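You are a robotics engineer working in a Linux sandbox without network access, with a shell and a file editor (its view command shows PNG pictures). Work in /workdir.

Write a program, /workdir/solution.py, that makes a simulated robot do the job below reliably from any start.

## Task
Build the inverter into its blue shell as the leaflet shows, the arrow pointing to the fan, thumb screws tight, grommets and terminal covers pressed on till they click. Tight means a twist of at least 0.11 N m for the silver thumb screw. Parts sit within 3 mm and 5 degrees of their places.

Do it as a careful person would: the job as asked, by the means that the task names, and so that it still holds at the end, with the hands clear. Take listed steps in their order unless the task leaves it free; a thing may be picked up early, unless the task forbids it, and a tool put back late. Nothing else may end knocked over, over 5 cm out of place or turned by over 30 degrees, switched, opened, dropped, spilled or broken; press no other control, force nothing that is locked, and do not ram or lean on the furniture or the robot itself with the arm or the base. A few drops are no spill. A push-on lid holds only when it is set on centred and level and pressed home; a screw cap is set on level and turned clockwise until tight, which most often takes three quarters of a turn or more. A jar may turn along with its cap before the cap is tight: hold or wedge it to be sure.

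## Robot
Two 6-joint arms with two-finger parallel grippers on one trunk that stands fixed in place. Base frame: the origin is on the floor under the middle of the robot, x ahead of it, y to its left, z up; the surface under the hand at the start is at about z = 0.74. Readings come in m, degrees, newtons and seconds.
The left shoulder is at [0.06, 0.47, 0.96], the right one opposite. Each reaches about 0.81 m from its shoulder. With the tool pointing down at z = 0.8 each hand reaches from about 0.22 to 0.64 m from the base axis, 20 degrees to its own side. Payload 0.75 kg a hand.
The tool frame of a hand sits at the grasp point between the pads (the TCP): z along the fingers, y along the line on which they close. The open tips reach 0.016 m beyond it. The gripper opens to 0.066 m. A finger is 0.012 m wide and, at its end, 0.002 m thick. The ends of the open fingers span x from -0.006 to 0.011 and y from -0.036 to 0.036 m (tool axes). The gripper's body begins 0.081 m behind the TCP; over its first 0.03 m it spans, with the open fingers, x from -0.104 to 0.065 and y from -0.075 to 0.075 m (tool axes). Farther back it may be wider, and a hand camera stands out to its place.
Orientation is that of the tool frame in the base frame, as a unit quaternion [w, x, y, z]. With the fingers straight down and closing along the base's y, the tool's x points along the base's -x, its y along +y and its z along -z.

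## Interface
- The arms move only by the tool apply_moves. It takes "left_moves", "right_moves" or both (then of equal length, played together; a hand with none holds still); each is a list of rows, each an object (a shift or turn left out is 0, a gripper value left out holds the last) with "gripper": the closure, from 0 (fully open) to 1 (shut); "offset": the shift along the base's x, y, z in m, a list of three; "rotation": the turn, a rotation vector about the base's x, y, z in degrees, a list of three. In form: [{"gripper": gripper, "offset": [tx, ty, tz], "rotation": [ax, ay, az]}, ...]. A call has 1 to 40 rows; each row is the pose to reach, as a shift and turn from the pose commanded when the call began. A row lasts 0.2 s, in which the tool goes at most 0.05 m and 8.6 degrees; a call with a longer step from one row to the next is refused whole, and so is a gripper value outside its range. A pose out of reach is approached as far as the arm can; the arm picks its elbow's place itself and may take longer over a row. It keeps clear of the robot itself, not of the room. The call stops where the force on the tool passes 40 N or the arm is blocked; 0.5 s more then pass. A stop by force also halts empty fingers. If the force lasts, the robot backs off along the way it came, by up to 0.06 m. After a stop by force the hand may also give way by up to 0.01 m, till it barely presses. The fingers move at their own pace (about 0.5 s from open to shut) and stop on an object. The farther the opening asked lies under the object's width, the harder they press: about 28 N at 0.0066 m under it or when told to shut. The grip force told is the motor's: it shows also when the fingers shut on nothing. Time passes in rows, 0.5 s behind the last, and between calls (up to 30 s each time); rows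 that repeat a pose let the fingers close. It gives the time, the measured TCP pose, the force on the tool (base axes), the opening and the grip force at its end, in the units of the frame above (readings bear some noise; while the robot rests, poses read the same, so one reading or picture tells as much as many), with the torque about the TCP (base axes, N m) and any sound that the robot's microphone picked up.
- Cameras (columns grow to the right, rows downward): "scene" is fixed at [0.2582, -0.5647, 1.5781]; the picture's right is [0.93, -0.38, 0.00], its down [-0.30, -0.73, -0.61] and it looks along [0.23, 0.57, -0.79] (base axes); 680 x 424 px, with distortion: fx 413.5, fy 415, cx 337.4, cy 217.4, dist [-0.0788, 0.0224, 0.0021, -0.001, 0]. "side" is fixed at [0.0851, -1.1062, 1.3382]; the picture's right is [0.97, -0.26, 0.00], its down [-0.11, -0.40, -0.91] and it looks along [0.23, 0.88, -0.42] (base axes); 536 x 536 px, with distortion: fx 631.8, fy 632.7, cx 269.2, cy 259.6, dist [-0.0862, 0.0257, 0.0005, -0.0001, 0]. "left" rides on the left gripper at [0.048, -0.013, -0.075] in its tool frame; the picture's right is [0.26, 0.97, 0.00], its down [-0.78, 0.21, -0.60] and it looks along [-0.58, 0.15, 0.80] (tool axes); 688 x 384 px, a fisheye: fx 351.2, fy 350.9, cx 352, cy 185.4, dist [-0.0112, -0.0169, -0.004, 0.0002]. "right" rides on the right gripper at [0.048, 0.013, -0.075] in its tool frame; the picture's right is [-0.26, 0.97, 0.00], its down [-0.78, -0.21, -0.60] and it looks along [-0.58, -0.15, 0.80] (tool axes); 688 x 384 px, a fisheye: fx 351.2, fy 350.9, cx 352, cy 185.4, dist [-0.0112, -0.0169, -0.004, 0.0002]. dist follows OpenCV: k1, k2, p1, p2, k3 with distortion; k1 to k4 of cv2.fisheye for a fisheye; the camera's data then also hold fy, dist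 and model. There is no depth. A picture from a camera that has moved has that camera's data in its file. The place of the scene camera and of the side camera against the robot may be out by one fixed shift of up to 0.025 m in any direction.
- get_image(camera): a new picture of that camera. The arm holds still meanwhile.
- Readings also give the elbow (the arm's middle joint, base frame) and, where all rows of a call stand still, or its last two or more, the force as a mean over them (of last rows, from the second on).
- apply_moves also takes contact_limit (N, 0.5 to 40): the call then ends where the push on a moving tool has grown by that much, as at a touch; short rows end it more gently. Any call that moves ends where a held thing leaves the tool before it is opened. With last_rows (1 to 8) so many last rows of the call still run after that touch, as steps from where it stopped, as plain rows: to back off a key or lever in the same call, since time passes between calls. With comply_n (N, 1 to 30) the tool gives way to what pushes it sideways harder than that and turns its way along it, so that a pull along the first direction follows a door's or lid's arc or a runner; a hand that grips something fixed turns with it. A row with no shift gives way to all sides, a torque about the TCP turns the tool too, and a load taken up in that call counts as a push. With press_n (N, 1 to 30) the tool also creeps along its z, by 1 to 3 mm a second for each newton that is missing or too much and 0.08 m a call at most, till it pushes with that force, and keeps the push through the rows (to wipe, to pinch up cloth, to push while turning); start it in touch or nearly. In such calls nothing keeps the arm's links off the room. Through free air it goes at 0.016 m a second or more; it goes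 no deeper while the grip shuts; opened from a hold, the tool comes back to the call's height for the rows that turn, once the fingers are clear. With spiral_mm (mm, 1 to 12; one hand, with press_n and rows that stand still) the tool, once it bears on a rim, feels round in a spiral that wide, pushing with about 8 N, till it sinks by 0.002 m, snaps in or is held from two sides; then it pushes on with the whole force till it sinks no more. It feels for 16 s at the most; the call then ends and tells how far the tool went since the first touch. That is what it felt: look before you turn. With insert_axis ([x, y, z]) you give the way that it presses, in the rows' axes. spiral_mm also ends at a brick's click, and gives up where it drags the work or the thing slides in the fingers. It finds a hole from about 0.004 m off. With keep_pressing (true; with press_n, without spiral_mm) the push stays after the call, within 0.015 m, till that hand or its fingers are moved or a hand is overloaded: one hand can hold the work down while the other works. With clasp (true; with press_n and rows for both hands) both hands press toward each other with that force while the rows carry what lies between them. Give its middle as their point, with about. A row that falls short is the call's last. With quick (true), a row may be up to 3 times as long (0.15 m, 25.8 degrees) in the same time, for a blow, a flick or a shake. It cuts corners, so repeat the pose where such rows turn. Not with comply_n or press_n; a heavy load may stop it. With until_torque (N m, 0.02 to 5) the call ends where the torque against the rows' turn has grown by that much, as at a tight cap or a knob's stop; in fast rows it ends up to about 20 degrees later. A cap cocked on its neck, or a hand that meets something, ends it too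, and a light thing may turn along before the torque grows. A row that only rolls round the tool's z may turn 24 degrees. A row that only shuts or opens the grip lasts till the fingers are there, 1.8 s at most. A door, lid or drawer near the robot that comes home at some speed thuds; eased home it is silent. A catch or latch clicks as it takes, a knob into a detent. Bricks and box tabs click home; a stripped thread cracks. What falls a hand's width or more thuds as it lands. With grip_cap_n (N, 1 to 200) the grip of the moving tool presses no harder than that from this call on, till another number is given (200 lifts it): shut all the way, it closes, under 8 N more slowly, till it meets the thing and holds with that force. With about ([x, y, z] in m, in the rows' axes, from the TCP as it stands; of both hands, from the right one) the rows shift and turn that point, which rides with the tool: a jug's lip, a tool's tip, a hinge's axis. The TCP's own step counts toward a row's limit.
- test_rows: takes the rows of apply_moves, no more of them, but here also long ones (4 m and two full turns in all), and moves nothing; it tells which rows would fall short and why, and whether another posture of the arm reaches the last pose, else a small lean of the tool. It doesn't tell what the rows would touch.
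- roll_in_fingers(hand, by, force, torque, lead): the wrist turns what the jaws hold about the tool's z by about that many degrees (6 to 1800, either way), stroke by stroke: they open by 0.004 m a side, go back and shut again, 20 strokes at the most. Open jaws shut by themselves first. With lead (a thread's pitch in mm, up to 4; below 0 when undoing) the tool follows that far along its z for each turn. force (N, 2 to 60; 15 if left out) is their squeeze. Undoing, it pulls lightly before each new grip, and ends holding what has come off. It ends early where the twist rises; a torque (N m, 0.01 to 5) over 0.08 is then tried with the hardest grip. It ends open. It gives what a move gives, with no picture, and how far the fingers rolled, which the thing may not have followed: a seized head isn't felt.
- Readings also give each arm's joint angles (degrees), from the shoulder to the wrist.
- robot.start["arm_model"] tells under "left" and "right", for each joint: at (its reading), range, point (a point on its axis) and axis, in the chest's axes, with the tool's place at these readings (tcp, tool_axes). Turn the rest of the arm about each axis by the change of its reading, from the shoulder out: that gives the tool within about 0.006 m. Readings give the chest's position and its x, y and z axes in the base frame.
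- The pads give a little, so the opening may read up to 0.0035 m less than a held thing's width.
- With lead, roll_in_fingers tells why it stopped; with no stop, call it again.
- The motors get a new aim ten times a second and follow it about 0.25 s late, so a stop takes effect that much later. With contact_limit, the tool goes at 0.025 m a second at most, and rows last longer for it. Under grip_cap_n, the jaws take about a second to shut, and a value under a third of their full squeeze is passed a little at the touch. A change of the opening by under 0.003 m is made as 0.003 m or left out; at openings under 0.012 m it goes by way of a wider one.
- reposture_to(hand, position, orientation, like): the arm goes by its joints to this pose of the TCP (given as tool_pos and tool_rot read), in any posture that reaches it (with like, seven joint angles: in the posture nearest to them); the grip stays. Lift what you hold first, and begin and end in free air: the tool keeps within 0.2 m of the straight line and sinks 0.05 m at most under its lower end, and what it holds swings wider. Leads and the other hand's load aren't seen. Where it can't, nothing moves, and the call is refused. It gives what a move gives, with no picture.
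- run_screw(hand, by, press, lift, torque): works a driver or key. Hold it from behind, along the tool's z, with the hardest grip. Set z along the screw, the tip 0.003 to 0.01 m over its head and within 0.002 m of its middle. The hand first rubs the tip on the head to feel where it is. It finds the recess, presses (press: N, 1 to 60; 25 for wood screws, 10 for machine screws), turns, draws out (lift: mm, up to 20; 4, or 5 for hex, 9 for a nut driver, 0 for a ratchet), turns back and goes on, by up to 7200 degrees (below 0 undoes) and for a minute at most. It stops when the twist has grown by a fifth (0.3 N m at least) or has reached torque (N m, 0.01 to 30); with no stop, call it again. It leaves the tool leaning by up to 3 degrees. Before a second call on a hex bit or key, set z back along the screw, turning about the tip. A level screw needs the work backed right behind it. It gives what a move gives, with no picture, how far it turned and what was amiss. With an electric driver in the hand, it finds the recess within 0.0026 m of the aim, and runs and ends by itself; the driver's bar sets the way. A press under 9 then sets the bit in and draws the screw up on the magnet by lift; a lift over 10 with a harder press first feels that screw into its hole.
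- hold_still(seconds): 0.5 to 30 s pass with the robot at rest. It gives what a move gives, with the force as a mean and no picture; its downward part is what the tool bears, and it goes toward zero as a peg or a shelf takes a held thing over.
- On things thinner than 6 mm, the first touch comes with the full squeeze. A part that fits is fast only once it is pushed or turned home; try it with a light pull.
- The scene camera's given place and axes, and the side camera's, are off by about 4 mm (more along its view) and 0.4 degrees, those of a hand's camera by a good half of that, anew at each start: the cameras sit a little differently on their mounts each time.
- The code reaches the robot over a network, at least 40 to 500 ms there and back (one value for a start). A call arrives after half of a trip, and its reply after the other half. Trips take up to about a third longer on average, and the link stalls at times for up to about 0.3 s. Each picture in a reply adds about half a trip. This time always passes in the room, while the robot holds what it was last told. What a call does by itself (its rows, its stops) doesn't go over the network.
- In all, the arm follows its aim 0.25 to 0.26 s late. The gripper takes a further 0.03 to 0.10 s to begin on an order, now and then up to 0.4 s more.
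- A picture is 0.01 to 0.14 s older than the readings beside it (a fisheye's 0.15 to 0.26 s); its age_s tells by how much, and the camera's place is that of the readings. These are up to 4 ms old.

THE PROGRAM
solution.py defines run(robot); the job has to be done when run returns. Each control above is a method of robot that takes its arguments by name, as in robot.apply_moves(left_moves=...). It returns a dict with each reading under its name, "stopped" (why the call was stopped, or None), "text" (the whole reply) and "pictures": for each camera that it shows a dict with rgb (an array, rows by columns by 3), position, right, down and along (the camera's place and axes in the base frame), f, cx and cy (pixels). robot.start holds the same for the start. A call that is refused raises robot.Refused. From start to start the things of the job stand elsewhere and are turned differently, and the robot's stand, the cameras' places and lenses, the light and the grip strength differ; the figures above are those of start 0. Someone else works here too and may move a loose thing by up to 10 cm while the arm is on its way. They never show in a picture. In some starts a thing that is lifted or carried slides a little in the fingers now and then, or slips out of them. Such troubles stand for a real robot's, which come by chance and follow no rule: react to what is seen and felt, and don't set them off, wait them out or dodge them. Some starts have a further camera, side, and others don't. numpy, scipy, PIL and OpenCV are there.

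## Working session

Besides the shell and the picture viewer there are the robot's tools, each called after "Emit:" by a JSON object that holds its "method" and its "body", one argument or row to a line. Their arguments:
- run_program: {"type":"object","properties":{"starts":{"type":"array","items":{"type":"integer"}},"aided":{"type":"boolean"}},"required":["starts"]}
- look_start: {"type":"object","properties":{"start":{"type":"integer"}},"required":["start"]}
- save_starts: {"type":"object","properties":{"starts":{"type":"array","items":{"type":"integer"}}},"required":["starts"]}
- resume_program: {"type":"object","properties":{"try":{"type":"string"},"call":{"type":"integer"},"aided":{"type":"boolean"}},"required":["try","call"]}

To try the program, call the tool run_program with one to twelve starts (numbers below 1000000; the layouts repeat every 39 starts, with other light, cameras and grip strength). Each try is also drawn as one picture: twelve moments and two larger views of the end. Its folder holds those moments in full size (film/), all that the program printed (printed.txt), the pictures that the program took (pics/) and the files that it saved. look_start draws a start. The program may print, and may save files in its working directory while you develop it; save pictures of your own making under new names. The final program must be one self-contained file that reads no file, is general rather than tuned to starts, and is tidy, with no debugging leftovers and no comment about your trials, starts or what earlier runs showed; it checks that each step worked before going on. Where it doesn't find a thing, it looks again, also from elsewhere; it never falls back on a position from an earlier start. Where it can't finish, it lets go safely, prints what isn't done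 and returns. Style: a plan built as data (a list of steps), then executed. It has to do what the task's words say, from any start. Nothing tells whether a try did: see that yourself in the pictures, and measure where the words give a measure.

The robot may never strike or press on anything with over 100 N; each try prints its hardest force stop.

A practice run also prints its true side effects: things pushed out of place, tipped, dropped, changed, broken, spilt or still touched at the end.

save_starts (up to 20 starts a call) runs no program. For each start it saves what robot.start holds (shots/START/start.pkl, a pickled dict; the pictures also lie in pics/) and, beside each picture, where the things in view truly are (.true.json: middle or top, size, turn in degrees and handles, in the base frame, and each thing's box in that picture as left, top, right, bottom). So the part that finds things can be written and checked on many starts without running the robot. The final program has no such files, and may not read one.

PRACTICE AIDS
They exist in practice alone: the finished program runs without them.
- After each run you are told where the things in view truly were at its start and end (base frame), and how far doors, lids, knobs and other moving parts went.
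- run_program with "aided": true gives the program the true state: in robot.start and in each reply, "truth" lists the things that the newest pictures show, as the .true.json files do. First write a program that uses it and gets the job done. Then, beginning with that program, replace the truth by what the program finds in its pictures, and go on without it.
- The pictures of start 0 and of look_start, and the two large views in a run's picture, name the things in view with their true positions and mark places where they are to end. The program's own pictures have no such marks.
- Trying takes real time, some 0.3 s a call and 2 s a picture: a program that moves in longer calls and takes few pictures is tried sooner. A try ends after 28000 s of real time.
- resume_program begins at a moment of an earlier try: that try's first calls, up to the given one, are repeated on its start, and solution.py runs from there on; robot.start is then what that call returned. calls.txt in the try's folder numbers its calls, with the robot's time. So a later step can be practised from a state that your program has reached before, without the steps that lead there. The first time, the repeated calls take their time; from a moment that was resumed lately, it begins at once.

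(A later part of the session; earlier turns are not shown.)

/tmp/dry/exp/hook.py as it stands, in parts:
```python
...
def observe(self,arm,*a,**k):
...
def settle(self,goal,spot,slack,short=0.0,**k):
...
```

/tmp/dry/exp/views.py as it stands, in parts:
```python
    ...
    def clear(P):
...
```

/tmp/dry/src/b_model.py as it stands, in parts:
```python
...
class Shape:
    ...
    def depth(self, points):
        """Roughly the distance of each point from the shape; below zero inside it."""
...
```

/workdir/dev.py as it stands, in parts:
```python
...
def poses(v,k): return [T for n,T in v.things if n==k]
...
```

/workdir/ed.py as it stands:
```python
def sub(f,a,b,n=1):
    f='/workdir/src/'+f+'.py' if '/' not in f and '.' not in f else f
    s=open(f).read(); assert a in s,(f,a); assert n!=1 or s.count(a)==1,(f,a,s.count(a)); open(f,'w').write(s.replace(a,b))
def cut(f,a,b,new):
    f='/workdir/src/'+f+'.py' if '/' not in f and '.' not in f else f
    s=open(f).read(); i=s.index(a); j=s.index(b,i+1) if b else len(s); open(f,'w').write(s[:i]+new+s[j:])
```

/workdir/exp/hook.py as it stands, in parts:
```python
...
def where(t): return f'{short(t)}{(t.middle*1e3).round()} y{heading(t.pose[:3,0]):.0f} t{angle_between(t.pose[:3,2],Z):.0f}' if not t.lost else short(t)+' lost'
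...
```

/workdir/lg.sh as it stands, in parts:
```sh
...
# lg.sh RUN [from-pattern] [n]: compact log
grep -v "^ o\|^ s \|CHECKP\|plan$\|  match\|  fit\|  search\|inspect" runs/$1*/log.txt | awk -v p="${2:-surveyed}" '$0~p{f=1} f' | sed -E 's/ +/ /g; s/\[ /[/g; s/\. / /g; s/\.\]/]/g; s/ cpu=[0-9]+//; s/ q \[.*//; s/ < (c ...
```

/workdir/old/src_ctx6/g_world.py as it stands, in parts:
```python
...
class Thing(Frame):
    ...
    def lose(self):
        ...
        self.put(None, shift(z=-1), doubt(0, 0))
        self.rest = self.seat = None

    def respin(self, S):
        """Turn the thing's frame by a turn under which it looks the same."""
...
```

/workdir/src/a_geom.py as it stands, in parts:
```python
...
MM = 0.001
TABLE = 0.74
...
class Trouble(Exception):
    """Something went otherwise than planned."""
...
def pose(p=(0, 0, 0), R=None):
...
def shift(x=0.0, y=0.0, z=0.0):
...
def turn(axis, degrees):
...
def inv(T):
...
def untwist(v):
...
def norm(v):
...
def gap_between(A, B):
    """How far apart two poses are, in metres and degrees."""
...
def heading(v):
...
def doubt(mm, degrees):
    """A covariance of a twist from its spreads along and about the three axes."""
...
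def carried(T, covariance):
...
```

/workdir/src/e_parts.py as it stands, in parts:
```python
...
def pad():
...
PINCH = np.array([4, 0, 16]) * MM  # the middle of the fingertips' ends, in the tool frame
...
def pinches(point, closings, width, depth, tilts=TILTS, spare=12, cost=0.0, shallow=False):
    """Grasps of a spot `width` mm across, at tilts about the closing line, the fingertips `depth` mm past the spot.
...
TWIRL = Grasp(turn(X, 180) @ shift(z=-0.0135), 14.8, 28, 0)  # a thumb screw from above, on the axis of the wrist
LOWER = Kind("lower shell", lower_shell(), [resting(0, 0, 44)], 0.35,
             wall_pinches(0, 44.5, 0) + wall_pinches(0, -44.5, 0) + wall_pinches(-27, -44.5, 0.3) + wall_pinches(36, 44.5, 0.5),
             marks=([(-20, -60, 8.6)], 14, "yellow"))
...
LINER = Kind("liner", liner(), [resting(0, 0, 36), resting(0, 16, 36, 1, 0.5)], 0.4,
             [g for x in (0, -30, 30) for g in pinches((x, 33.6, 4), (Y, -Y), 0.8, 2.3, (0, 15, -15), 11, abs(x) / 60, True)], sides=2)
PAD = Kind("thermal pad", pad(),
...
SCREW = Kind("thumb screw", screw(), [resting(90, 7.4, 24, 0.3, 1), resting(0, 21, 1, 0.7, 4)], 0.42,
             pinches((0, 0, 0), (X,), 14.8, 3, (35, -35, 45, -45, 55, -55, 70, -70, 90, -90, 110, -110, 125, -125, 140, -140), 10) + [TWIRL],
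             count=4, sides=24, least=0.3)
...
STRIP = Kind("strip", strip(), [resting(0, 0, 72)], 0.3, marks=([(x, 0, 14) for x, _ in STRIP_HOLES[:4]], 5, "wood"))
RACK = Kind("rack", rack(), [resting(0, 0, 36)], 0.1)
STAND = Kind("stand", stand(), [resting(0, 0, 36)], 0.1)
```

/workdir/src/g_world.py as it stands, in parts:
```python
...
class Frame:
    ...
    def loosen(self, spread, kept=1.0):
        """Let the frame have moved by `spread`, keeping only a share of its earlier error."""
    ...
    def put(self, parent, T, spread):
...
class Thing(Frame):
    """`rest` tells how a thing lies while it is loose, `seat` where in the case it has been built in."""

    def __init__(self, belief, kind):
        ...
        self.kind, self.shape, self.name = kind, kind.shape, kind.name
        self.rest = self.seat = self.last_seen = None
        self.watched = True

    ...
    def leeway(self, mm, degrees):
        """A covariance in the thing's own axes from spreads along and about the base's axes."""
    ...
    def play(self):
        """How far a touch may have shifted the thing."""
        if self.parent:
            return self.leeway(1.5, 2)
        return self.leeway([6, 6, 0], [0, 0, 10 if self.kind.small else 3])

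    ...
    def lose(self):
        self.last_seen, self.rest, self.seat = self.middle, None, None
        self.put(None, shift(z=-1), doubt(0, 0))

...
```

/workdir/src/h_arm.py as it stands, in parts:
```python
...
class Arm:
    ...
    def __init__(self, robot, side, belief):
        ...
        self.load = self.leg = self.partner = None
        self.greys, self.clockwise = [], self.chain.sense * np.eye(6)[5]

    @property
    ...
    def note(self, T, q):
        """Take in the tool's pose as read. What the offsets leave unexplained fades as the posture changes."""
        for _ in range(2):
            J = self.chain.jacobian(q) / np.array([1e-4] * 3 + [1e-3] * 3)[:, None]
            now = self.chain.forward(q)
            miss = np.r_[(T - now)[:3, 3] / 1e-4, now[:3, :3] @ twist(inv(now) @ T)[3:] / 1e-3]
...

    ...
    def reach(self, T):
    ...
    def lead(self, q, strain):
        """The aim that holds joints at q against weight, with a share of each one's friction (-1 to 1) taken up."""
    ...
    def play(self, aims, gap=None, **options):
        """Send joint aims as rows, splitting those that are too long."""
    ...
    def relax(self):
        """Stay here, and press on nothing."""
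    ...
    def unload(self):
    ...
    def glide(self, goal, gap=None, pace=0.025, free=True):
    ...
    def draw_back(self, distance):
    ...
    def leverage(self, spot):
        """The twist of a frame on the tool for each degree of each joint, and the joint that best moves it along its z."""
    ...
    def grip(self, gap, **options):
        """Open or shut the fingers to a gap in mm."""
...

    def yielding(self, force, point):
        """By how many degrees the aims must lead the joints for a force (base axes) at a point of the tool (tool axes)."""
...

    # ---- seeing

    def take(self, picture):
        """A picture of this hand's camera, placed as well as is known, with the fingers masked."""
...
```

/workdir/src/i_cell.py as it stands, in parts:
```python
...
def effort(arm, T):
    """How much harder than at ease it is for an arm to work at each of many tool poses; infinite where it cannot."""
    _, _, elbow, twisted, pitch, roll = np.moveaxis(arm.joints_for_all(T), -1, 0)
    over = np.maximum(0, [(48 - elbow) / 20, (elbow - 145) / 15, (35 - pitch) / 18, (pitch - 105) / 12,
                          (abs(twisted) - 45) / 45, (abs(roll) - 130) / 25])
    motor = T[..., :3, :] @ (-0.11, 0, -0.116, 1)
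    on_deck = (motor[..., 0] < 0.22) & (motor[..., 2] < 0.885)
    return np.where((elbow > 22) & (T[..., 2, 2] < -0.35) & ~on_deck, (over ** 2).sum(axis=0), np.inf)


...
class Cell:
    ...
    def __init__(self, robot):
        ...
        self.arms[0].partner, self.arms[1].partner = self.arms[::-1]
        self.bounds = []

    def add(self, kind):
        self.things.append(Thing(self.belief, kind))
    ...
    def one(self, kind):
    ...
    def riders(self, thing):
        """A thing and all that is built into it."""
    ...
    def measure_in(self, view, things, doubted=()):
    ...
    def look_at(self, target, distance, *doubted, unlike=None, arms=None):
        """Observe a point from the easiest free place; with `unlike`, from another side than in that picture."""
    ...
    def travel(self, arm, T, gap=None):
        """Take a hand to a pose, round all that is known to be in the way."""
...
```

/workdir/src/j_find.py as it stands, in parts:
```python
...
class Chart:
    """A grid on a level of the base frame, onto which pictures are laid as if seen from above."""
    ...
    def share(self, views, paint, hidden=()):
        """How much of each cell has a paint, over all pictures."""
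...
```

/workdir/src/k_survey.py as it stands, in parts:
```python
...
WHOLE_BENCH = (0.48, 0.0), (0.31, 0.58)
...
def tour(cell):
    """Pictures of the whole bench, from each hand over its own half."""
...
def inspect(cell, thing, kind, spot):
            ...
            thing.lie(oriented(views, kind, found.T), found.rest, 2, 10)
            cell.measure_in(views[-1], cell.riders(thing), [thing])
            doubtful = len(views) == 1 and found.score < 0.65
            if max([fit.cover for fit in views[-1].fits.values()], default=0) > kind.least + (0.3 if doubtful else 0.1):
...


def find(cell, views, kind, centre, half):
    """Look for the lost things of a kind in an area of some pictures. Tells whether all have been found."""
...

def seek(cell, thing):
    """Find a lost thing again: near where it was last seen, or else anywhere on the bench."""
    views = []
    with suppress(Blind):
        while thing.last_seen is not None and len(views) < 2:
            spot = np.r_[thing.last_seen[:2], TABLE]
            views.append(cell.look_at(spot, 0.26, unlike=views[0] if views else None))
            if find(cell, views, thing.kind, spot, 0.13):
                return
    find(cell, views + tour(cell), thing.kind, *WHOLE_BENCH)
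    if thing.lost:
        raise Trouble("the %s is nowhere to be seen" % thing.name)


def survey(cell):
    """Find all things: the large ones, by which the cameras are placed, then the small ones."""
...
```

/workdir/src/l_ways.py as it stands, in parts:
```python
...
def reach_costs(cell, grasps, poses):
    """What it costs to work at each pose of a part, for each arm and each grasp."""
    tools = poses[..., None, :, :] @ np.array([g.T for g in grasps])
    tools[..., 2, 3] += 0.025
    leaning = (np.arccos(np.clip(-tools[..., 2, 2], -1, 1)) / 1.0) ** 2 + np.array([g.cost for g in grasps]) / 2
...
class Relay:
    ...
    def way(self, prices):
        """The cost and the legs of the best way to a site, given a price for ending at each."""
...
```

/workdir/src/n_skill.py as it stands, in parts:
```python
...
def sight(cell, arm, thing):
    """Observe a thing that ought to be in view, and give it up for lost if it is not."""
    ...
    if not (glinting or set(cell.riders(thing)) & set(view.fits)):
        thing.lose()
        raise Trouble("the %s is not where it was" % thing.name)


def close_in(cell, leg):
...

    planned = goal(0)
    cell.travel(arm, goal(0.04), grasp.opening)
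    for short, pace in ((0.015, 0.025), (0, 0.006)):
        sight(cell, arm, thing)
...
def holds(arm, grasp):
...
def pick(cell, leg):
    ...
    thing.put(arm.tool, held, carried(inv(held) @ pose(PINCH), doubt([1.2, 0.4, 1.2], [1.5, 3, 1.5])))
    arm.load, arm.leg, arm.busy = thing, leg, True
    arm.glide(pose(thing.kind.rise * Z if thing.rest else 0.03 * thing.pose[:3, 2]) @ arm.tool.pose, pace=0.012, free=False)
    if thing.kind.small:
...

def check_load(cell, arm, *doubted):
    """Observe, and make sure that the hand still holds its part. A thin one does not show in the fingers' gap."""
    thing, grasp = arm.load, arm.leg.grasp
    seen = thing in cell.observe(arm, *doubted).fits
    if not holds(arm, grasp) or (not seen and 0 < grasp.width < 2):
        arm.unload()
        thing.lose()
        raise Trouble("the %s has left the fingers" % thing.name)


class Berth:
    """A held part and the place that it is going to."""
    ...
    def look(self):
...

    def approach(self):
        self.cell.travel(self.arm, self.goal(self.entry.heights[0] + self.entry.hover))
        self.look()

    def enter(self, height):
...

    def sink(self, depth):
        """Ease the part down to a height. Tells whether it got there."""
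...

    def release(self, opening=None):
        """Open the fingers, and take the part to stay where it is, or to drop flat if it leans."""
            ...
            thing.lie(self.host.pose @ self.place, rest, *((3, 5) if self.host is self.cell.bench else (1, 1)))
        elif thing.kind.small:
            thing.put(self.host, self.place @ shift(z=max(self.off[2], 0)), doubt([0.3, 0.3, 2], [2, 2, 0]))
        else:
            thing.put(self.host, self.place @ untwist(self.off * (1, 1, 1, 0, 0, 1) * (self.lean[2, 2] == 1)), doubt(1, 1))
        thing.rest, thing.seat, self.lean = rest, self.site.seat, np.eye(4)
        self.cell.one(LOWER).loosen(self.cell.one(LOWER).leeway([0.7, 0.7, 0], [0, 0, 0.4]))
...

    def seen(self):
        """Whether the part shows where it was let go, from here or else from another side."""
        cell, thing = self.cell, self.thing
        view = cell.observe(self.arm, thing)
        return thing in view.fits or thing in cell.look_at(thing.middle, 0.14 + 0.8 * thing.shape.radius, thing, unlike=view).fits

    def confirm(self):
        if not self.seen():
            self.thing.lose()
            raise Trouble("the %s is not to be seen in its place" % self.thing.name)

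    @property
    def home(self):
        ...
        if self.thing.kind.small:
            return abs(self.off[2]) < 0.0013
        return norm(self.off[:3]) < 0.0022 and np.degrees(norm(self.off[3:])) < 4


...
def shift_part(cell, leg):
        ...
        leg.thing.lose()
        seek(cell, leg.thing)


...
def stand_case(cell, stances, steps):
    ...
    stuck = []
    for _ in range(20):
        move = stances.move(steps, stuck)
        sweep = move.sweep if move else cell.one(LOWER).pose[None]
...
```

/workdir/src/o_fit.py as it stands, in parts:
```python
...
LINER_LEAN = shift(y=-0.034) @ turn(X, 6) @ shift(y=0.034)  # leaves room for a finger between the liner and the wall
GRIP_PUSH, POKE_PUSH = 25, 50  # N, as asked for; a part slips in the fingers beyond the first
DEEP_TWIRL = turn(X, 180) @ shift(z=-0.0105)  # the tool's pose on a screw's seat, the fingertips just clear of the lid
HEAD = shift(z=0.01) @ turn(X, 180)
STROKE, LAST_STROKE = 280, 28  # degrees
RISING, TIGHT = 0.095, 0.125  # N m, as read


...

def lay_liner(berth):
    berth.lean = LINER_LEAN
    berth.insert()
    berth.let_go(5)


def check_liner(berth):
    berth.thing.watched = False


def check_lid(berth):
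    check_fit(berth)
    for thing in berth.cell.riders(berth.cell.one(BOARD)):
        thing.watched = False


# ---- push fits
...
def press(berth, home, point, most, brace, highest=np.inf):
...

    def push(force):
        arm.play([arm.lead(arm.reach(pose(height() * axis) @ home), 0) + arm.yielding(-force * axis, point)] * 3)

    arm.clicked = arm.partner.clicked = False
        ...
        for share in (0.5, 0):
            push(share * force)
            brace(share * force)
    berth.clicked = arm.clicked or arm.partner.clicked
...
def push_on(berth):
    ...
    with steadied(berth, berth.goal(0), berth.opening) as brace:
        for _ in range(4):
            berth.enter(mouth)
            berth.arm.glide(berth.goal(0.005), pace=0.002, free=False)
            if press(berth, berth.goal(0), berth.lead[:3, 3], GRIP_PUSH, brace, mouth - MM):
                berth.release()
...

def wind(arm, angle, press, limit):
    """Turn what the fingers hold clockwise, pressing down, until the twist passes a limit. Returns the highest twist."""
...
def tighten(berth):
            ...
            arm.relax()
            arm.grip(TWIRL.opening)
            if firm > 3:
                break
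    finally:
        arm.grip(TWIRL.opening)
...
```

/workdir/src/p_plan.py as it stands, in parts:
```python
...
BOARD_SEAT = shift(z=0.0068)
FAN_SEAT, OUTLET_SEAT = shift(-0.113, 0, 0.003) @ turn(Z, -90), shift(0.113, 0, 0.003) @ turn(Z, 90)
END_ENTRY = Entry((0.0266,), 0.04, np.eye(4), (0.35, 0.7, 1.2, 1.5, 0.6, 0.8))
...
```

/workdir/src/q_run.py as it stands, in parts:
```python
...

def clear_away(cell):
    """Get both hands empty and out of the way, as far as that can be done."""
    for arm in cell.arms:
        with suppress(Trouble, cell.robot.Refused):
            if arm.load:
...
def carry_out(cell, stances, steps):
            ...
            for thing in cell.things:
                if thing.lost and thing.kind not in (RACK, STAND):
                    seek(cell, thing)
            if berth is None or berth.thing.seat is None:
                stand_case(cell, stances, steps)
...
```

View /workdir/v/see.png

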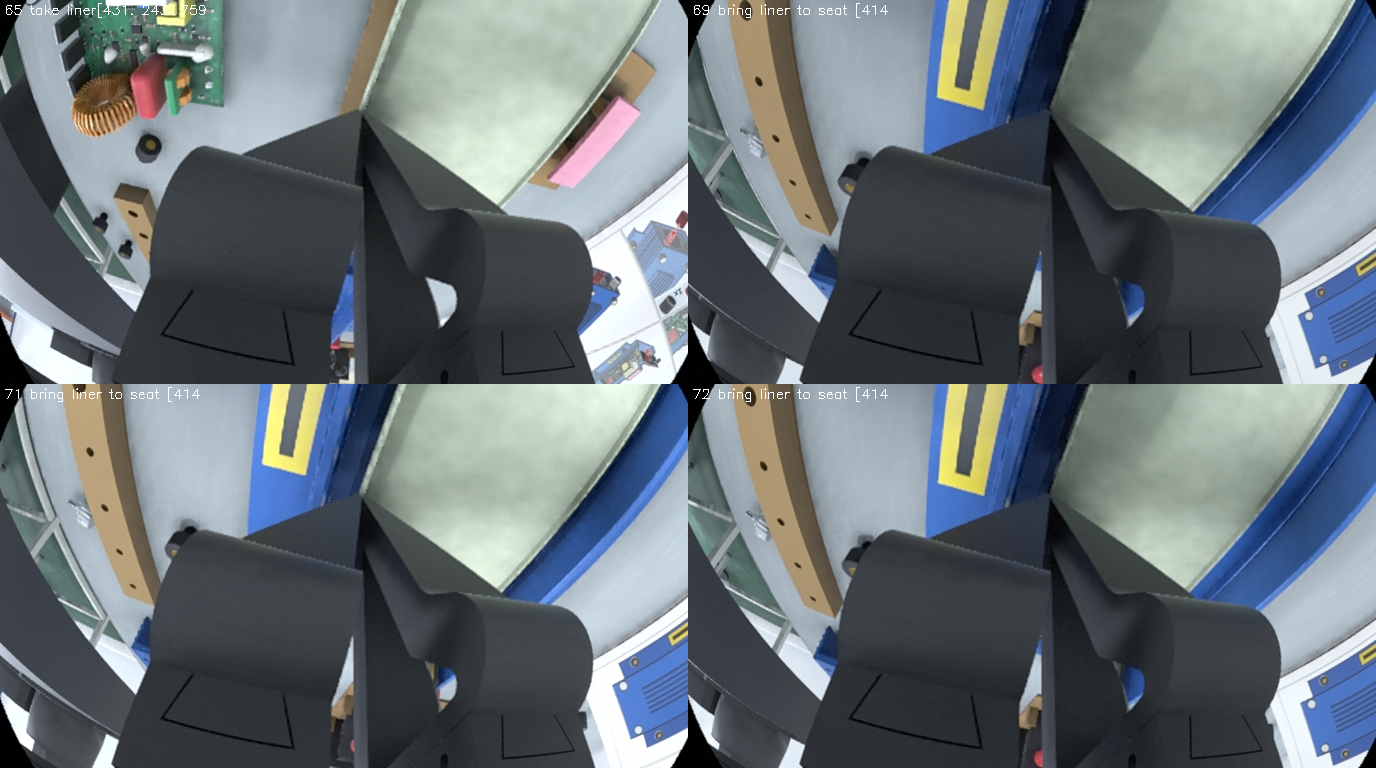

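```bash
cd /workdir && grep -h "press\|entered\|result" runs/032_start3/log.txt | sed -E 's/ +/ /g' | cut -c1-170 | head -30; echo; grep -h "entered\|sunk\|bring" runs/032_start6/log.txt runs/032_start27/log.txt | sed -E 's/ +/ /g; s/ q \[.*//; s/ cpu=[0-9]+//' | cut -c1-110 | head -70
```

```text
 entered 0.0084 [ 0.1 0.2 5.5 -0.4 -0.1 -2.1] F [-6.9 8.8 -1.1] gap 13.3
 press 25 6/12:5.3 11/17:4.1 14/19:3.4 14/19:2.6 8/13:2.5 0/16:5.5 False
 TROUBLE ('the left hand was stopped in row 2 (left hand): the force on the tool passed its limit at 40 N (the readings are from after the stop); the commanded pose is no
 press 50 7/16:5.2 11/18:5.1 14/17:5.0 17/18:5.1 23/26:4.8 26/28:4.2 30/34:3.9 0/10:1.4 True
 result gro1 True [-0.1 0.3 0. -0.5 -0.1 0. ] true[414. 38. 750.] y-144.0 t3 case true[505. 22. 769.] y31.0 t0
 entered 0.0084 [-1.1 0.1 6.7 -0.8 0.5 0.3] F [-3.7 -4. -1.9] gap 13.3
 press 25 3/5:6.7 7/16:5.3 12/14:4.5 17/17:2.4 6/11:2.3 2/10:2.2 False
 press 50 4/20:4.2 9/10:4.1 13/17:4.1 18/20:4.2 22/29:3.9 20/20:3.8 28/34:3.5 31/34:2.7 35/39:2.4 16/20:2.1 0/18:2.0 False
 result gro2 True [-0.2 0.2 2.6 -0.6 -1.2 0. ] true[476. -67. 751.] y-137.0 t5 case true[504. 21. 769.] y31.0 t0
 TROUBLE ('the grommet has not clicked',) @ press_home < carry_out < run < <module> < _run_code < _run_module_as_main
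 press 50 5/22:1.9 9/15:1.9 14/15:1.9 17/21:1.8 24/31:1.4 13/22:1.4 -1/2:1.5 True
 result gro2 True [-0.7 -0.2 0.1 0.3 -0.5 0. ] true[476. -67. 750.] y-137.0 t6 case true[504. 21. 769.] y31.0 t0
 entered 0.0 [-2.6 -1.4 0.2 0.3 0.4 0. ] F [ 1.4 -2.1 -4.5] gap 3.0
 result low True [-3. -2.1 0. -0. 0. 0.4] true[443. 54. 769.] y90.0 t0 case true[443. 54. 769.] y90.0 t0
 entered 0.0084 [-0.4 -1.5 7.4 -0.8 0.5 0.1] F [-7.3 6.9 -0.9] gap 13.7
 press 25 3/3:5.1 9/14:4.2 14/22:2.9 17/19:2.6 9/9:2.7 0/10:2.9 False
 press 50 2/10:5.6 9/9:5.1 15/15:3.8 21/23:3.6 23/23:3.3 27/31:2.6 26/27:1.7 33/36:1.0 19/22:1.1 -0/1:2.6 True
 result gro0 True [-0. 0.5 -0. -0.5 -0.1 -0. ] true[507. 120. 750.] y35.0 t5 case true[444. 52. 769.] y88.0 t0
 entered 0.0 [ 0.7 -1.2 0.6 0.2 -0.2 0.9] F [ 2.8 4.2 -0.8] gap 12.9
 result gro3 True [ 0. 1.4 -0.8 0. -0. 0. ] true[273. -50. 749.] y73.0 t0 case true[444. 52. 769.] y88.0 t0
 entered 0.0084 [ 0.2 -0.3 7.4 0.1 -0.6 0. ] F [ 4.1 -5.1 0. ] gap 13.7
 press 25 6/14:5.4 9/12:5.0 15/20:5.3 17/20:5.1 8/15:5.2 -3/3:5.1 False
 press 50 2/2:7.0 8/8:5.9 13/13:5.7 18/20:5.0 20/21:4.6 25/27:4.6 28/30:4.3 34/37:3.8 15/15:4.2 -1/8:8.0 False
 result gro3 True [-0.3 0.3 1.5 -1.3 -0.4 -0. ] true[383. 129. 753.] y84.0 t5 case true[442. 56. 769.] y87.0 t0
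 TROUBLE ('the grommet has not clicked',) @ press_home < carry_out < run < <module> < _run_code < _run_module_as_main
 press 50 6/11:4.1 10/12:4.0 11/13:4.0 16/18:3.8 17/21:3.6 20/25:3.4 23/30:2.9 24/29:1.6 33/37:1.0 13/13:1.2 -2/6:2.0 True
 result gro3 True [-0.1 0.5 -0. -0.6 -0. 0. ] true[384. 129. 750.] y78.0 t5 case true[442. 56. 769.] y87.0 t0

== t=168 c=73 bring gro1 to bench [ 400. -100. 752.7]
 entered 0.0 [0.6 0.9 3. 0.4 0.2 0.1] F [-2.6 4.3 0.3] gap 12.9
 sunk True [ 0.7 -0.3 0.5 -0.1 0.1 0.2] F [ 1.6 -1.7 -0.8] gap 12.9
== t=204 c=94 bring scr1 to strip [305.7 208.7 761.3]
 entered 0.010000000000000002 [-0.7 1.5 7.4 0.6 -0.6 -2.5] F [ 5.6 -4.6 -2. ] gap 13.3
 sunk True [-1.3 3.3 -4.2 6.7 0.2 0.4] F [1. 0.5 0. ] gap 13.3
== t=273 c=132 bring fan to seat [406. 4.7 742.7] q None
 entered 0.0266 [-0.6 1.1 20.4 -2.4 0.6 -0. ] F [ 4.3 5.8 -1.8] gap 15.2
 sunk True [-0.1 0.6 0.2 0.3 -0.1 0.1] F [-4.1 -5.5 -3. ] gap 15.2
== t=347 c=171 bring fan to seat [405.6 3. 742.5]
 entered 0.0266 [-0.2 -1.3 28.2 0.2 -0.2 -0.1] F [-8.2 9.5 -1.5] gap 15.2
 sunk False [-0.3 -2.2 26.9 -0.6 -0.1 -0.3] F [ 3.6 -6.7 4. ] gap 15.2
 entered 0.0266 [-0.1 -1.7 26.4 0.2 0. -0.2] F [-3.5 3.8 -0.7] gap 15.2
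 sunk False [ 2. -2.8 28.6 -0.8 -0.7 -0. ] F [-7.5 11.7 -0.8] gap 15.2
 entered 0.0266 [-1. 1.7 27.7 2. 0.7 -0.1] F [-7.9 10.1 -2.1] gap 15.2
 sunk False [-1. 1.5 3.6 0.3 0.1 0.2] F [-7.4 10. -1.6] gap 15.2
 entered 0.0266 [ 0.2 2. 21.4 1.6 0.8 0. ] F [ 9.3 -13.3 -0.3] gap 15.2
 sunk False [ 0.6 0.6 5.5 0.1 -0.1 0.1] F [-9.5 12.4 -0.1] gap 15.2
 entered 0.0266 [-1.8 2.1 25. 1.2 0.5 -0.1] F [-1.1 2.3 -1.6] gap 15.2
 sunk True [-0.8 1.7 1.5 0.6 -1.5 -0. ] F [-6.4 7.7 -0.7] gap 15.2
== t=517 c=281 bring fan to seat [399.1 5.5 742.5]
 entered 0.0266 [-0.5 -1.2 27.2 -0.6 0.2 -0.3] F [ 7.4 -11. 6. ] gap 15.2
 sunk False [ 0. -3.2 27.1 -0.6 -0.3 -0. ] F [ 1.3 -4.9 4. ] gap 15.2
 entered 0.0266 [ 0.5 -0.7 28. -0.6 0.3 0.1] F [-5.1 5.3 -1.8] gap 15.2
 sunk False [ 2.4 -0.8 4.9 -0.4 -0.3 0.4] F [-8.3 10.4 -1.2] gap 15.2
 entered 0.0266 [ 1.2 -2.1 29.6 0.3 0.1 0.4] F [-6.7 9. -1.3] gap 15.2
 sunk False [ 2.7 -3. 29.5 -0.9 -0.5 -0. ] F [ 4.5 -6.8 2. ] gap 15.2
 entered 0.0266 [ 0.5 -2.3 30.1 -0.3 0.2 0.1] F [-7.4 10.1 -1.1] gap 15.2
 sunk False [ 0.7 -3.3 28.4 -0.6 -0.5 -0. ] F [-5.8 9.5 -0.5] gap 15.2
 entered 0.0266 [-0.3 -1.3 27.3 -0. 0.2 -0. ] F [ 2.5 -4.9 1.4] gap 15.2
 sunk False [-0.1 -1.5 27.1 -0.5 -0.2 -0. ] F [-4.9 5. 0.8] gap 15.2
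== t=607 c=340 bring fan to seat [399.1 5.4 742.5]
 entered 0.0266 [-0.4 -1.7 26.4 -0.6 0.1 -0.1] F [ 0. -2.6 -0.2] gap 15.2
 sunk False [ 0.8 -3. 24.9 -0.5 -0.3 0.1] F [ 4.7 -7.7 2.1] gap 15.2
 entered 0.0266 [-0.5 -1.3 26.9 1.3 0.3 -0.3] F [-2.9 1.6 -0.7] gap 15.2
 sunk False [ 0.2 -1.7 26.8 -0.4 -0.2 -0.3] F [-3.3 3.9 -1.1] gap 15.2
 entered 0.0266 [ 0.7 0. 27.1 0.5 0.1 0.2] F [-6.5 9.7 -1.8] gap 15.2
 sunk True [ 0.5 -0. 1.9 -0. -0.2 0.3] F [ 3.9 -3.6 2.9] gap 15.2
== t=738 c=418 bring out to seat [352.9 34.6 742.9]
 entered 0.0266 [ 1.1 -0.8 21.9 -1. -0.2 -0.1] F [ 3.9 7.7 -1. ] gap 23.7
 sunk True [ 0.7 -0.5 1.3 -0.2 0.1 0. ] F [-0.6 -1.3 -0.8] gap 23.7
== t=783 c=443 bring up to seat [462.4 62.7 770.1]
 entered 0.029 [-0.1 -0.5 28.4 0.6 0. 0.4] F [ 3.3 7.7 -3. ] gap 41.4
 sunk False [-2.5 -1.1 16. -0.1 1. 0.3] F [0.3 4.8 3. ] gap 41.4
 entered 0.029 [-0.3 -0.8 27.7 -0.9 0.4 0.5] F [ 8.1 14.4 -1.6] gap 41.8
 sunk False [-1.1 -1.5 29.8 -0.4 0.4 0.3] F [ -8.6 -16. -4.3] gap 41.4
 entered 0.029 [ 1.4 1.1 24.4 1.1 -0.7 0.2] F [-4.1 -8.1 -4.5] gap 41.4
 sunk True [-1.3 -0. 0.6 -0.1 0.3 -0.3] F [ 2.7 2.4 -3. ] gap 41.4
== t=917 c=523 bring up to seat [462.3 62.8 770.1]
 entered 0.029 [ 0. 0.3 29.7 -1. 0.2 -0. ] F [-9.1 8.9 -4.3] gap 41.4
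 sunk False [-0.5 0.9 29.4 0.6 0.5 0.1] F [-0.9 1.7 0. ] gap 41.4
 entered 0.029 [-0.4 0.5 30.1 0.1 0.3 -0.1] F [-8.3 8.2 -4.9] gap 41.4
 sunk False [-0.7 1.4 28.2 0.4 0.4 0. ] F [ 2.2 -1.9 -0.1] gap 41.4
 entered 0.029 [-0.4 0.8 29.8 -0.7 0.1 0.1] F [-8.4 9.2 -4.5] gap 41.4
 sunk False [-1.1 2.3 29.6 0.8 0.5 0.1] F [-7.9 6.6 -4. ] gap 41.4
 entered 0.029 [-0.8 2.1 32. 1. 0.6 0.1] F [ 4. -5.9 -3.3] gap 41.4
 sunk False [-1.3 2.9 30.1 0.7 0.4 0. ] F [-4.6 4.6 -3.8] gap 41.4
 entered 0.029 [-0.9 0.7 30.5 0.1 0.1 0.2] F [-2.4 2.6 -3.8] gap 41.4
 sunk False [-1.5 3. 27.9 0.7 0.4 -0. ] F [-3.1 3.6 -4.2] gap 42.2
== t=1022 c=597 bring up to seat [462.3 62.8 770.1]
 entered 0.029 [ 0.5 0.4 29.8 -1.3 0. -0.1] F [-5.2 3.5 -3.4] gap 41.8
 sunk False [-0.5 2. 31.2 0.6 0.5 0. ] F [ 3. -3. 2.9] gap 41.8
 entered 0.029 [-0.4 0.3 32.2 -1.3 0.1 0. ] F [-0.3 0.8 0.2] gap 41.8
 sunk False [-1.8 2.3 32.8 0.7 0.4 0.2] F [ 7.5 -8.6 8. ] gap 42.2
 entered 0.029 [-0.4 1. 32. -0.4 -0.1 -0.4] F [ 7.1 -7.4 8.6] gap 42.2
 sunk False [-0.6 1. 33. 0.8 0.3 -0.2] F [-9.1 7.5 3.5] gap 42.2
 entered 0.029 [-0.1 0.5 32.2 0.2 0.1 -0.2] F [ 9.2 -8.2 11. ] gap 42.2
 sunk False [-0.4 3.1 31.2 1. 0.5 -0. ] F [ 1.8 -3.3 5.7] gap 42.5
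 entered 0.029 [-0.2 0. 25.5 0.7 -0. 0. ] F [-5.9 5. -4.5] gap 41.8
 sunk False [-3.5 2.1 9.2 0.9 0.6 0.2] F [0.7 1.9 3.3] gap 33.7
```

```bash
cd /workdir && grep -h "wind\|result scr\|bring scr.* seat" runs/032_start2/log.txt | sed -E 's/ +/ /g; s/ q \[.*//; s/ cpu=[0-9]+//; s/ F \[.*//; s/0\.([0-9][0-9])/\1/g' | cut -c1-110 | head -60; cat runs/032_start2/printed.txt | tail -5; ls runs/032_start2 | grep -v pkl
```

```text
 result scr1 True [ 1.8 -0.3 0.3 2.6 -0. 0. ] true[308. 69. 755.] y-47.0 t0 case true[554. 19. 769.] y97.0 t0
== t=739 c=420 bring scr1 to seat [430.6 81.7 808.9]
 wind 280 -02 01 07 00 05 03 00 03 gap 13.3
 wind 280 -06 05 01 07 05 01 -02 01 gap 13.3
 wind 280 01 02 08 05 04 06 09 01 gap 13.3
 wind 280 01 04 02 05 05 04 05 00 gap 13.3
 wind 280 00 09 -01 04 00 10 gap 13.4
 wind 28 -03 05 02 06 06 02 06 02 gap 12.1
 wind 280 04 06 04 06 -01 05 06 05 gap 13.4
 wind 280 02 07 09 04 04 04 11 gap 13.4
 wind 280 -05 12 gap 13.3
 wind 28 -02 05 05 04 02 09 07 07 gap 13.4
 wind 280 03 05 05 06 07 04 03 05 gap 13.4
 wind 280 -04 06 06 05 06 05 09 20 gap 13.3
 wind 28 -02 20 15 17 24 24 17 20 gap 13.5
 wind 28 -02 15 15 11 16 16 21 19 gap 13.3
 wind 28 04 19 19 14 12 09 14 18 gap 13.3
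 result scr1 True [-0.2 0.7 -0.2 2.1 1.3 -0. ] true[415. 101. 803.] y139.0 t0 case true[455. 0. 769.] y91.0 t0
 result scr0 True [-0.9 -0. -0.2 -0.9 0. 0. ] true[311. 103. 755.] y45.0 t2 case true[455. 0. 769.] y91.0 t0
== t=1233 c=730 bring scr0 to seat [488.8 106.3 809.2]
 wind 280 -01 02 08 -02 -02 02 00 -01 gap 13.3
 wind 280 00 04 04 08 -01 04 -02 05 gap 13.3
 wind 280 01 04 06 06 00 06 03 02 gap 13.4
 wind 280 -01 03 05 04 00 04 03 05 gap 13.3
 wind 280 01 08 06 05 01 06 02 01 gap 13.4
 wind 280 02 06 07 02 06 -01 01 01 gap 13.5
 wind 280 -02 11 gap 13.3
 wind 28 -01 06 06 07 07 01 04 -01 gap 12.1
 wind 280 03 02 05 07 03 05 04 06 gap 13.4
 wind 280 -01 07 08 04 04 00 01 01 gap 13.3
 wind 280 01 02 05 05 17 gap 13.3
 wind 28 -02 09 14 18 19 18 20 18 gap 13.3
 wind 28 03 13 16 07 11 06 16 20 gap 13.3
 wind 28 -03 20 19 17 14 13 08 13 gap 13.4
 result scr0 True [-2.8 0.2 1.2 -3.3 -2. 0. ] true[479. 116. 803.] y-42.0 t0 case true[450. 12. 769.] y95.0 t0
Trying again to screw the thumb screws tight: a place is out of the left arm's reach.
Giving up: a place is out of the left arm's reach.
Not done: screw the thumb screws tight
Not done: press the red cover on
Not done: press the black cover on
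calls.txt
film
film.png
log.txt
nudges.txt
pics
printed.txt
solution.py
steers.txt
```

```bash
cd /workdir && cat > /tmp/e.py <<'EOF'
from ed import *
# ---- arm
sub('h_arm','''        self.greys, self.clockwise = [], self.chain.sense * np.eye(6)[5]
''','''        self.greys, self.spoilt, self.clockwise = [], [], self.chain.sense * np.eye(6)[5]
''')
sub('h_arm','''    # ---- seeing

    def take(''','''    def tremor(self, spot, reach, rows):
        """Changes of the aims that shake a frame on the tool by `reach`, and end in a rest.

        Only the pitch is stiff enough to keep a part sliding; meanwhile the rolls sweep it sideways.
        """
        lever, beats = np.linalg.norm(self.leverage(spot)[0][:3], axis=0), 2 * np.pi * (np.arange(rows) + 0.5)
        waves = np.c_[np.zeros((rows, 3)), np.sin(beats / rows) * (min(reach / lever[3], 1.5) + 0.3),
                      np.sign(np.sin(beats / 4)) * (reach / lever[4] + 0.5), np.sin(beats / 8)]
        return np.pad(waves, ((1, 2), (0, 0)))

    def rub(self, goal, spot, force, reach):
        """Press a frame on the tool down its z and rub it about, so that it slips in where it has caught."""
        q, down = self.reach(goal), -(goal @ spot)[:3, 2]
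        strain = np.clip((self.reach(pose(0.01 * down) @ goal) - q) / 0.4, -1, 1) * (1, 1, 1, 0, 0, 0)
        self.play(self.lead(q, strain) + self.yielding(force * down, spot[:3, 3]) + self.tremor(spot, reach, 16))

    # ---- seeing

    def take(''')
# ---- cell
sub('i_cell','''[(48 - elbow) / 20, (elbow''','''[(58 - elbow) / 15, (elbow''')
sub('i_cell','''    return np.where((elbow > 22) & (T[..., 2, 2] < -0.35) & ~on_deck, (over ** 2).sum(axis=0), np.inf)''',
'''    failed = sum(1.5 * np.exp(-(((T - S)[..., :2, 1:] / (0.2, 0.2, 0.02)) ** 2).sum(axis=(-1, -2))) for S in arm.spoilt)
    return np.where((elbow > 24) & (T[..., 2, 2] < -0.35) & ~on_deck, (over ** 2).sum(axis=0) + failed, np.inf)''')
sub('i_cell','''infinite where it cannot."""
    _, _, elbow''','''infinite where it cannot.

    Poses like those at which its work has lately been `spoilt` count as harder.
    """
    _, _, elbow''')
sub('i_cell','''        self.bounds = []

    def add''','''        self.bounds, self.attempt = [], None

    def add''')
sub('l_ways','''    tools = poses[..., None, :, :] @ np.array([g.T for g in grasps])
''','''    if len(poses) > 1 and len(poses) * len(grasps) > 30000:
        return np.vstack([reach_costs(cell, grasps, some) for some in np.array_split(poses, 2)])
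    tools = poses[..., None, :, :] @ np.array([g.T for g in grasps])
''')
# ---- world
sub('g_world','''        if self.parent:
            return self.leeway(1.5, 2)
''','''        if self.parent:
            return doubt([0.5, 0.5, 1.5], [2, 2, 0]) if self.kind.small else doubt([1.5, 1.5, 0.7], [1.2, 0.7, 1])
''')
sub('g_world','''        self.rest = self.seat = self.last_seen = None
''','''        self.rest = self.seat = None
        self.haunts = []
''')
sub('g_world','''        self.last_seen, self.rest, self.seat = self.middle, None, None
''','''        self.haunts, self.rest, self.seat = self.haunts + [self.middle], None, None
''')
sub('g_world','''`seat` where in the case it has been built in."""''','''`seat` where in the case it has been built in; `haunts` are places where it was."""''')
# ---- survey
sub('k_survey','''            cell.measure_in(views[-1], cell.riders(thing), [thing])
''','''            if thing.haunts and not kind.small and thing.kind is not LOWER:
                thing.loosen(thing.leeway([0, 0, 4], [5, 5, 0]))
            cell.measure_in(views[-1], cell.riders(thing), [thing])
''')
sub('k_survey','''                return
            thing.lose()
''','''                return
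            thing.lose()
            thing.haunts.pop()
''')
cut('k_survey','def seek(','def survey(','''def seek(cell, thing):
    """Find a lost thing again: near where it last was, or else anywhere on the bench. Tells whether it was found."""
    views = []
    for spot in [np.r_[haunt[:2], TABLE] for haunt in thing.haunts[:-3:-1]]:
        for k in range(2):
            with suppress(Blind):
                views.append(cell.look_at(spot, 0.26, unlike=views[-1] if k and views else None))
                if find(cell, views, thing.kind, spot, 0.13):
                    return True
    return find(cell, views + tour(cell), thing.kind, *WHOLE_BENCH)


''')
# ---- parts
sub('e_parts','''0.8, 2.3, (0, 15, -15), 11, abs(x) / 60, True)], sides=2)''','''0.8, 3.5, (tilt,), 11, abs(x) / 60 + abs(tilt) / 10, True)], sides=2)''')
sub('e_parts','''[g for x in (0, -30, 30) for g in pinches((x, 33.6, 4)''','''[g for x in (0, -30, 30) for tilt in (0, 15, -15)
              for g in pinches((x, 33.6, 4)''')
sub('p_plan','shift(-0.113, 0, 0.003) @ turn(Z, -90), shift(0.113, 0, 0.003)','shift(-0.1124, 0, 0.003) @ turn(Z, -90), shift(0.1124, 0, 0.003)')
# ---- skills
sub('n_skill','''    planned = goal(0)
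''','''    planned = goal(0)
    cell.attempt = arm, planned
''')
sub('n_skill','''    arm.load, arm.leg, arm.busy = thing, leg, True
''','''    arm.load, arm.leg, arm.busy, thing.haunts = thing, leg, True, [thing.middle]
''')
cut('n_skill','def check_load(','class Berth','''def check_load(cell, arm, *doubted):
    """Observe, and make sure that the hand still holds its part. The liner is too thin to show in the fingers' gap."""
    thing, view = arm.load, cell.observe(arm, *doubted)
    gone = thing.kind is LINER and np.percentile(Chart(thing.middle, 0.025, MM).share([view], "pale"), 80) < 0.4
    if gone or not holds(arm, arm.leg.grasp):
        arm.unload()
        thing.lose()
        raise Trouble("the %s has left the fingers" % thing.name)


''')
sub('n_skill','''    def approach(self):
''','''    def approach(self):
        self.cell.attempt = self.arm, self.goal(0)
''')
cut('n_skill','    def sink(self','    def release(','''    def rub(self, force, reach):
        self.arm.rub(self.goal(self.off[2] - 0.0015), self.lead, force, reach)

    def sink(self, depth):
        """Ease the part down to a height, rubbing it free where it catches. Tells whether it got there."""
        rubs, stride, flat = 0, 0.003, self.entry.heights[0] == 0
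        for _ in range(15):
            height = max(depth, self.off[2] - stride)
            self.arm.glide(self.goal(height), pace=0.003, free=False)
            if height > depth and self.off[2] < height + stride / 2:
                stride = 0.008
                continue
            if height == depth or rubs % 2:
                self.look()
            if self.off[2] < max(depth, 0) + (0.0035 if flat else 0.0012 + 0.0004 * min(rubs, 3)):
                return True
            if flat or rubs == 4:
                break
            self.rub(2 + 1.5 * rubs, 0.0015 + 0.0005 * rubs)
            rubs, stride = rubs + 1, 0.004
        return False

    def back_out(self):
        self.arm.glide(self.goal(self.entry.heights[0] + 0.012), pace=0.006, free=False)

    def work_in(self, depth):
        """Take the part past each height at which it may catch, and down to a depth."""
        heights = self.entry.heights
        for _ in range(3):
            for height, stop in zip(heights, [h + 0.006 for h in heights[1:]] + [depth]):
                self.enter(height)
                if not self.sink(stop):
                    break
            else:
                return
            self.back_out()
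        raise Trouble("the %s does not go in" % self.thing.name)

    def insert(self, depth=-0.001):
        self.approach()
        self.work_in(depth)

''')
sub('n_skill','''self.place @ untwist(self.off * (1, 1, 1, 0, 0, 1) * (self.lean[2, 2] == 1)), doubt(1, 1))''',
'''self.place @ untwist(self.off * (0.5, 0.5, 0, 0, 0, 0.5) * (self.lean[2, 2] == 1)), thing.play())''')
sub('n_skill','''        elif thing.kind.small:
            thing.put(self.host, self.place @ shift(z=max(self.off[2], 0)), doubt([0.3, 0.3, 2], [2, 2, 0]))
        else:
            thing.put(self.host, self.place @ untwist(self.off * (0.5, 0.5, 0, 0, 0, 0.5) * (self.lean[2, 2] == 1)), thing.play())
''','''        else:
            off = self.off * ((0, 0, self.off[2] > 0, 0, 0, 0) if thing.kind.small else (0.5, 0.5, 0, 0, 0, 0.5))
            thing.put(self.host, self.place @ untwist(off * (self.lean[2, 2] == 1)), 0)
            thing.loosen(thing.play())
''')
cut('n_skill','    def seen(self','    def confirm(','''    def seen(self):
        """Whether the part shows about where it was let go, from here or else from other sides."""
        cell, thing = self.cell, self.thing
        view = cell.observe(self.arm, thing)
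        for astray in (0, 1):
            if thing not in view.fits:
                thing.loosen(astray * thing.leeway([3, 3, 5], 5))
                view = cell.look_at(thing.middle, 0.14 + 0.8 * thing.shape.radius, thing, unlike=view)
        return thing in view.fits

''')
sub('n_skill','''            return abs(self.off[2]) < 0.0013
        return norm(self.off[:3]) < 0.0022 and np.degrees(norm(self.off[3:])) < 4
''','''            return abs(self.off[2]) < (0.0022 if self.thing.kind is SCREW else 0.0013)
        return norm(self.off[:3] * (1, 1, 0.8)) < 0.0028 and np.degrees(norm(self.off[3:])) < 4.5
''')
sub('n_skill','''        seek(cell, leg.thing)
''','''        if not seek(cell, leg.thing):
            raise Trouble("the %s is nowhere to be seen" % leg.thing.name)
''')
# ---- fits
cut('o_fit','def lay_liner(','def check_lid(','''def lay_liner(berth):
    berth.lean = LINER_LEAN
    berth.approach()
    berth.enter(berth.entry.heights[0])
    berth.arm.glide(berth.goal(0), pace=0.003, free=False)
    berth.rub(1, 0.002)
    berth.let_go(5)


def check_liner(berth):
    berth.cell.look_at(berth.thing.middle, 0.2, berth.thing)
    berth.confirm()
    berth.thing.watched = False


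''')
sub('o_fit','GRIP_PUSH, POKE_PUSH = 25, 50','GRIP_PUSH, POKE_PUSH = 25, 60')
sub('o_fit','''    def push(force):
        arm.play([arm.lead(arm.reach(pose(height() * axis) @ home), 0) + arm.yielding(-force * axis, point)] * 3)
''','''    def push(force, rows):
        aim = arm.lead(arm.reach(pose(height() * axis) @ home), 0) + arm.yielding(-force * axis, point)
        arm.play(aim + arm.tremor(pose(point), 0.5 * MM, rows))
''')
sub('o_fit','''            push(force)
''','''            push(force, 4)
''')
sub('o_fit','''            push(share * force)
''','''            push(share * force, 0)
''')
sub('o_fit','''        for _ in range(4):
            berth.enter(mouth)
            berth.arm.glide(berth.goal(0.005), pace=0.002, free=False)
''','''        for _ in range(2):
            berth.work_in(mouth - 0.0034)
''')
cut('o_fit','def wind(',None,'''def wind(arm, angle, press):
    """Turn what the fingers hold clockwise, pressing down. Returns the twists that are felt on the way."""
    start, twists = arm.lead(arm.q, 0) + arm.yielding(-press * Z, PINCH), []
    arm.play([start])
    for turned in (angle / 2, angle):
        arm.play([start + arm.clockwise * turned] * 5)
        twists.append(arm.moment[2])
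    return twists


def take_head(berth, angle):
    """Wind the open hand back for a stroke, centre it on the screw and shut it."""
    arm, case = berth.arm, berth.cell.one(LOWER)
    arm.play([np.r_[arm.aim[:5], -arm.chain.sense * angle / 2]] * 2)
    case.loosen(carried(inv(case.pose) @ berth.thing.pose, doubt([1.5, 1.5, 0], [0, 0, 2])))
    berth.thing.loosen(doubt([0, 0, 0.5], 0))
    for _ in range(2):
        if berth.thing in berth.cell.observe(arm, berth.thing).fits:
            break
        arm.play([arm.aim + 25 * arm.clockwise] * 2)
    else:
        raise Trouble("the thumb screw is not to be seen in its hole")
    seat = berth.host.pose @ berth.place @ shift(*berth.off[:2])
    goal = seat @ turn(Z, heading((inv(seat) @ arm.tool.pose)[:3, 0])) @ DEEP_TWIRL
    arm.settle(goal @ HEAD, HEAD, (0.6, 0.6, 0.6, 1.2, 1.2, 10), tries=6)
    arm.grip(0)
    if not holds(arm, TWIRL):
        raise Trouble("the fingers did not shut on the thumb screw")
    return angle / 2 - arm.chain.sense * arm.q[5]


def start_screw(berth):
    """Put a screw into its post and give it a first turn."""
    arm = berth.arm
    berth.place = berth.place @ turn(Z, STROKE / 2 + arm.chain.sense * arm.reach(berth.goal(0))[5])
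    berth.insert(0.0045)
    wind(arm, STROKE, 6)
    berth.release()


def tighten(berth):
    """Turn a screw, stroke by stroke, until it has stood a firm twist for a whole stroke and more."""
    arm, twists = berth.arm, [0] * 4

    def over(height):
        return berth.host.pose @ berth.place @ turn(Z, -STROKE / 2) @ DEEP_TWIRL @ shift(z=-height)

    def tight():
        return sorted(twists[-4:])[1] > TIGHT

    if gap_between(over(0), arm.tool.pose)[0] > 0.012:
        berth.cell.travel(arm, over(0.035), TWIRL.opening)
        sight(berth.cell, arm, berth.thing)
        arm.glide(over(0.003), pace=0.006)
    try:
        while len(twists) < 44 and not tight():
            angle = take_head(berth, STROKE if max(twists[-2:]) < TIGHT else LAST_STROKE)
            with suppress(Stopped):
                twists += wind(arm, angle, 2)
            arm.relax()
            arm.grip(TWIRL.opening)
    finally:
        arm.grip(TWIRL.opening)
        arm.draw_back(0.035)
    berth.confirm()
    if not (tight() and berth.home):
        raise Trouble("the thumb screw is not tight")
''')
sub('o_fit','''STROKE, LAST_STROKE = 280, 28  # degrees
RISING, TIGHT = 0.095, 0.125  # N m, as read
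''','''STROKE, LAST_STROKE = 280, 100  # degrees
TIGHT = 0.115  # N m
''')
sub('o_fit','''        while len(twists) < 44 and not tight():
            angle''','''        for _ in range(20):
            angle''')
sub('o_fit','''            arm.grip(TWIRL.opening)
    finally:''','''            arm.grip(TWIRL.opening)
            if tight():
                break
    finally:''')
# ---- run
sub('q_run','''                if thing.lost and thing.kind not in (RACK, STAND):
                    seek(cell, thing)
''','''                if thing.lost and thing.kind not in (RACK, STAND) and not seek(cell, thing) and thing.kind in (step.kind, LOWER, STRIP):
                    raise Trouble("the %s is nowhere to be seen" % thing.name)
''')
sub('q_run','''            clear_away(cell)


def run''','''            if cell.attempt:
                cell.attempt[0].spoilt.append(cell.attempt[1])
            clear_away(cell)
            cell.attempt = None
    for arm in cell.arms:
        arm.spoilt.clear()


def run''')
EOF
PYTHONPATH=. python /tmp/e.py && grep -n "last_seen" -r src exp/hook.py dev.py lay.py
```

```text
exp/hook.py:128:      things=[(t.name,next((i for i,r in enumerate(t.kind.rests) if r is t.rest),None),next((i for i,s in enumerate(seats) if s is t.seat),None),t.watched,t.last_seen) for t in cell.things],
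exp/hook.py:134:        t=cell.add(K[name]); t.rest=None if r is None else t.kind.rests[r]; t.seat=None if s is None else seats[s]; t.watched=w; t.last_seen=ls
```

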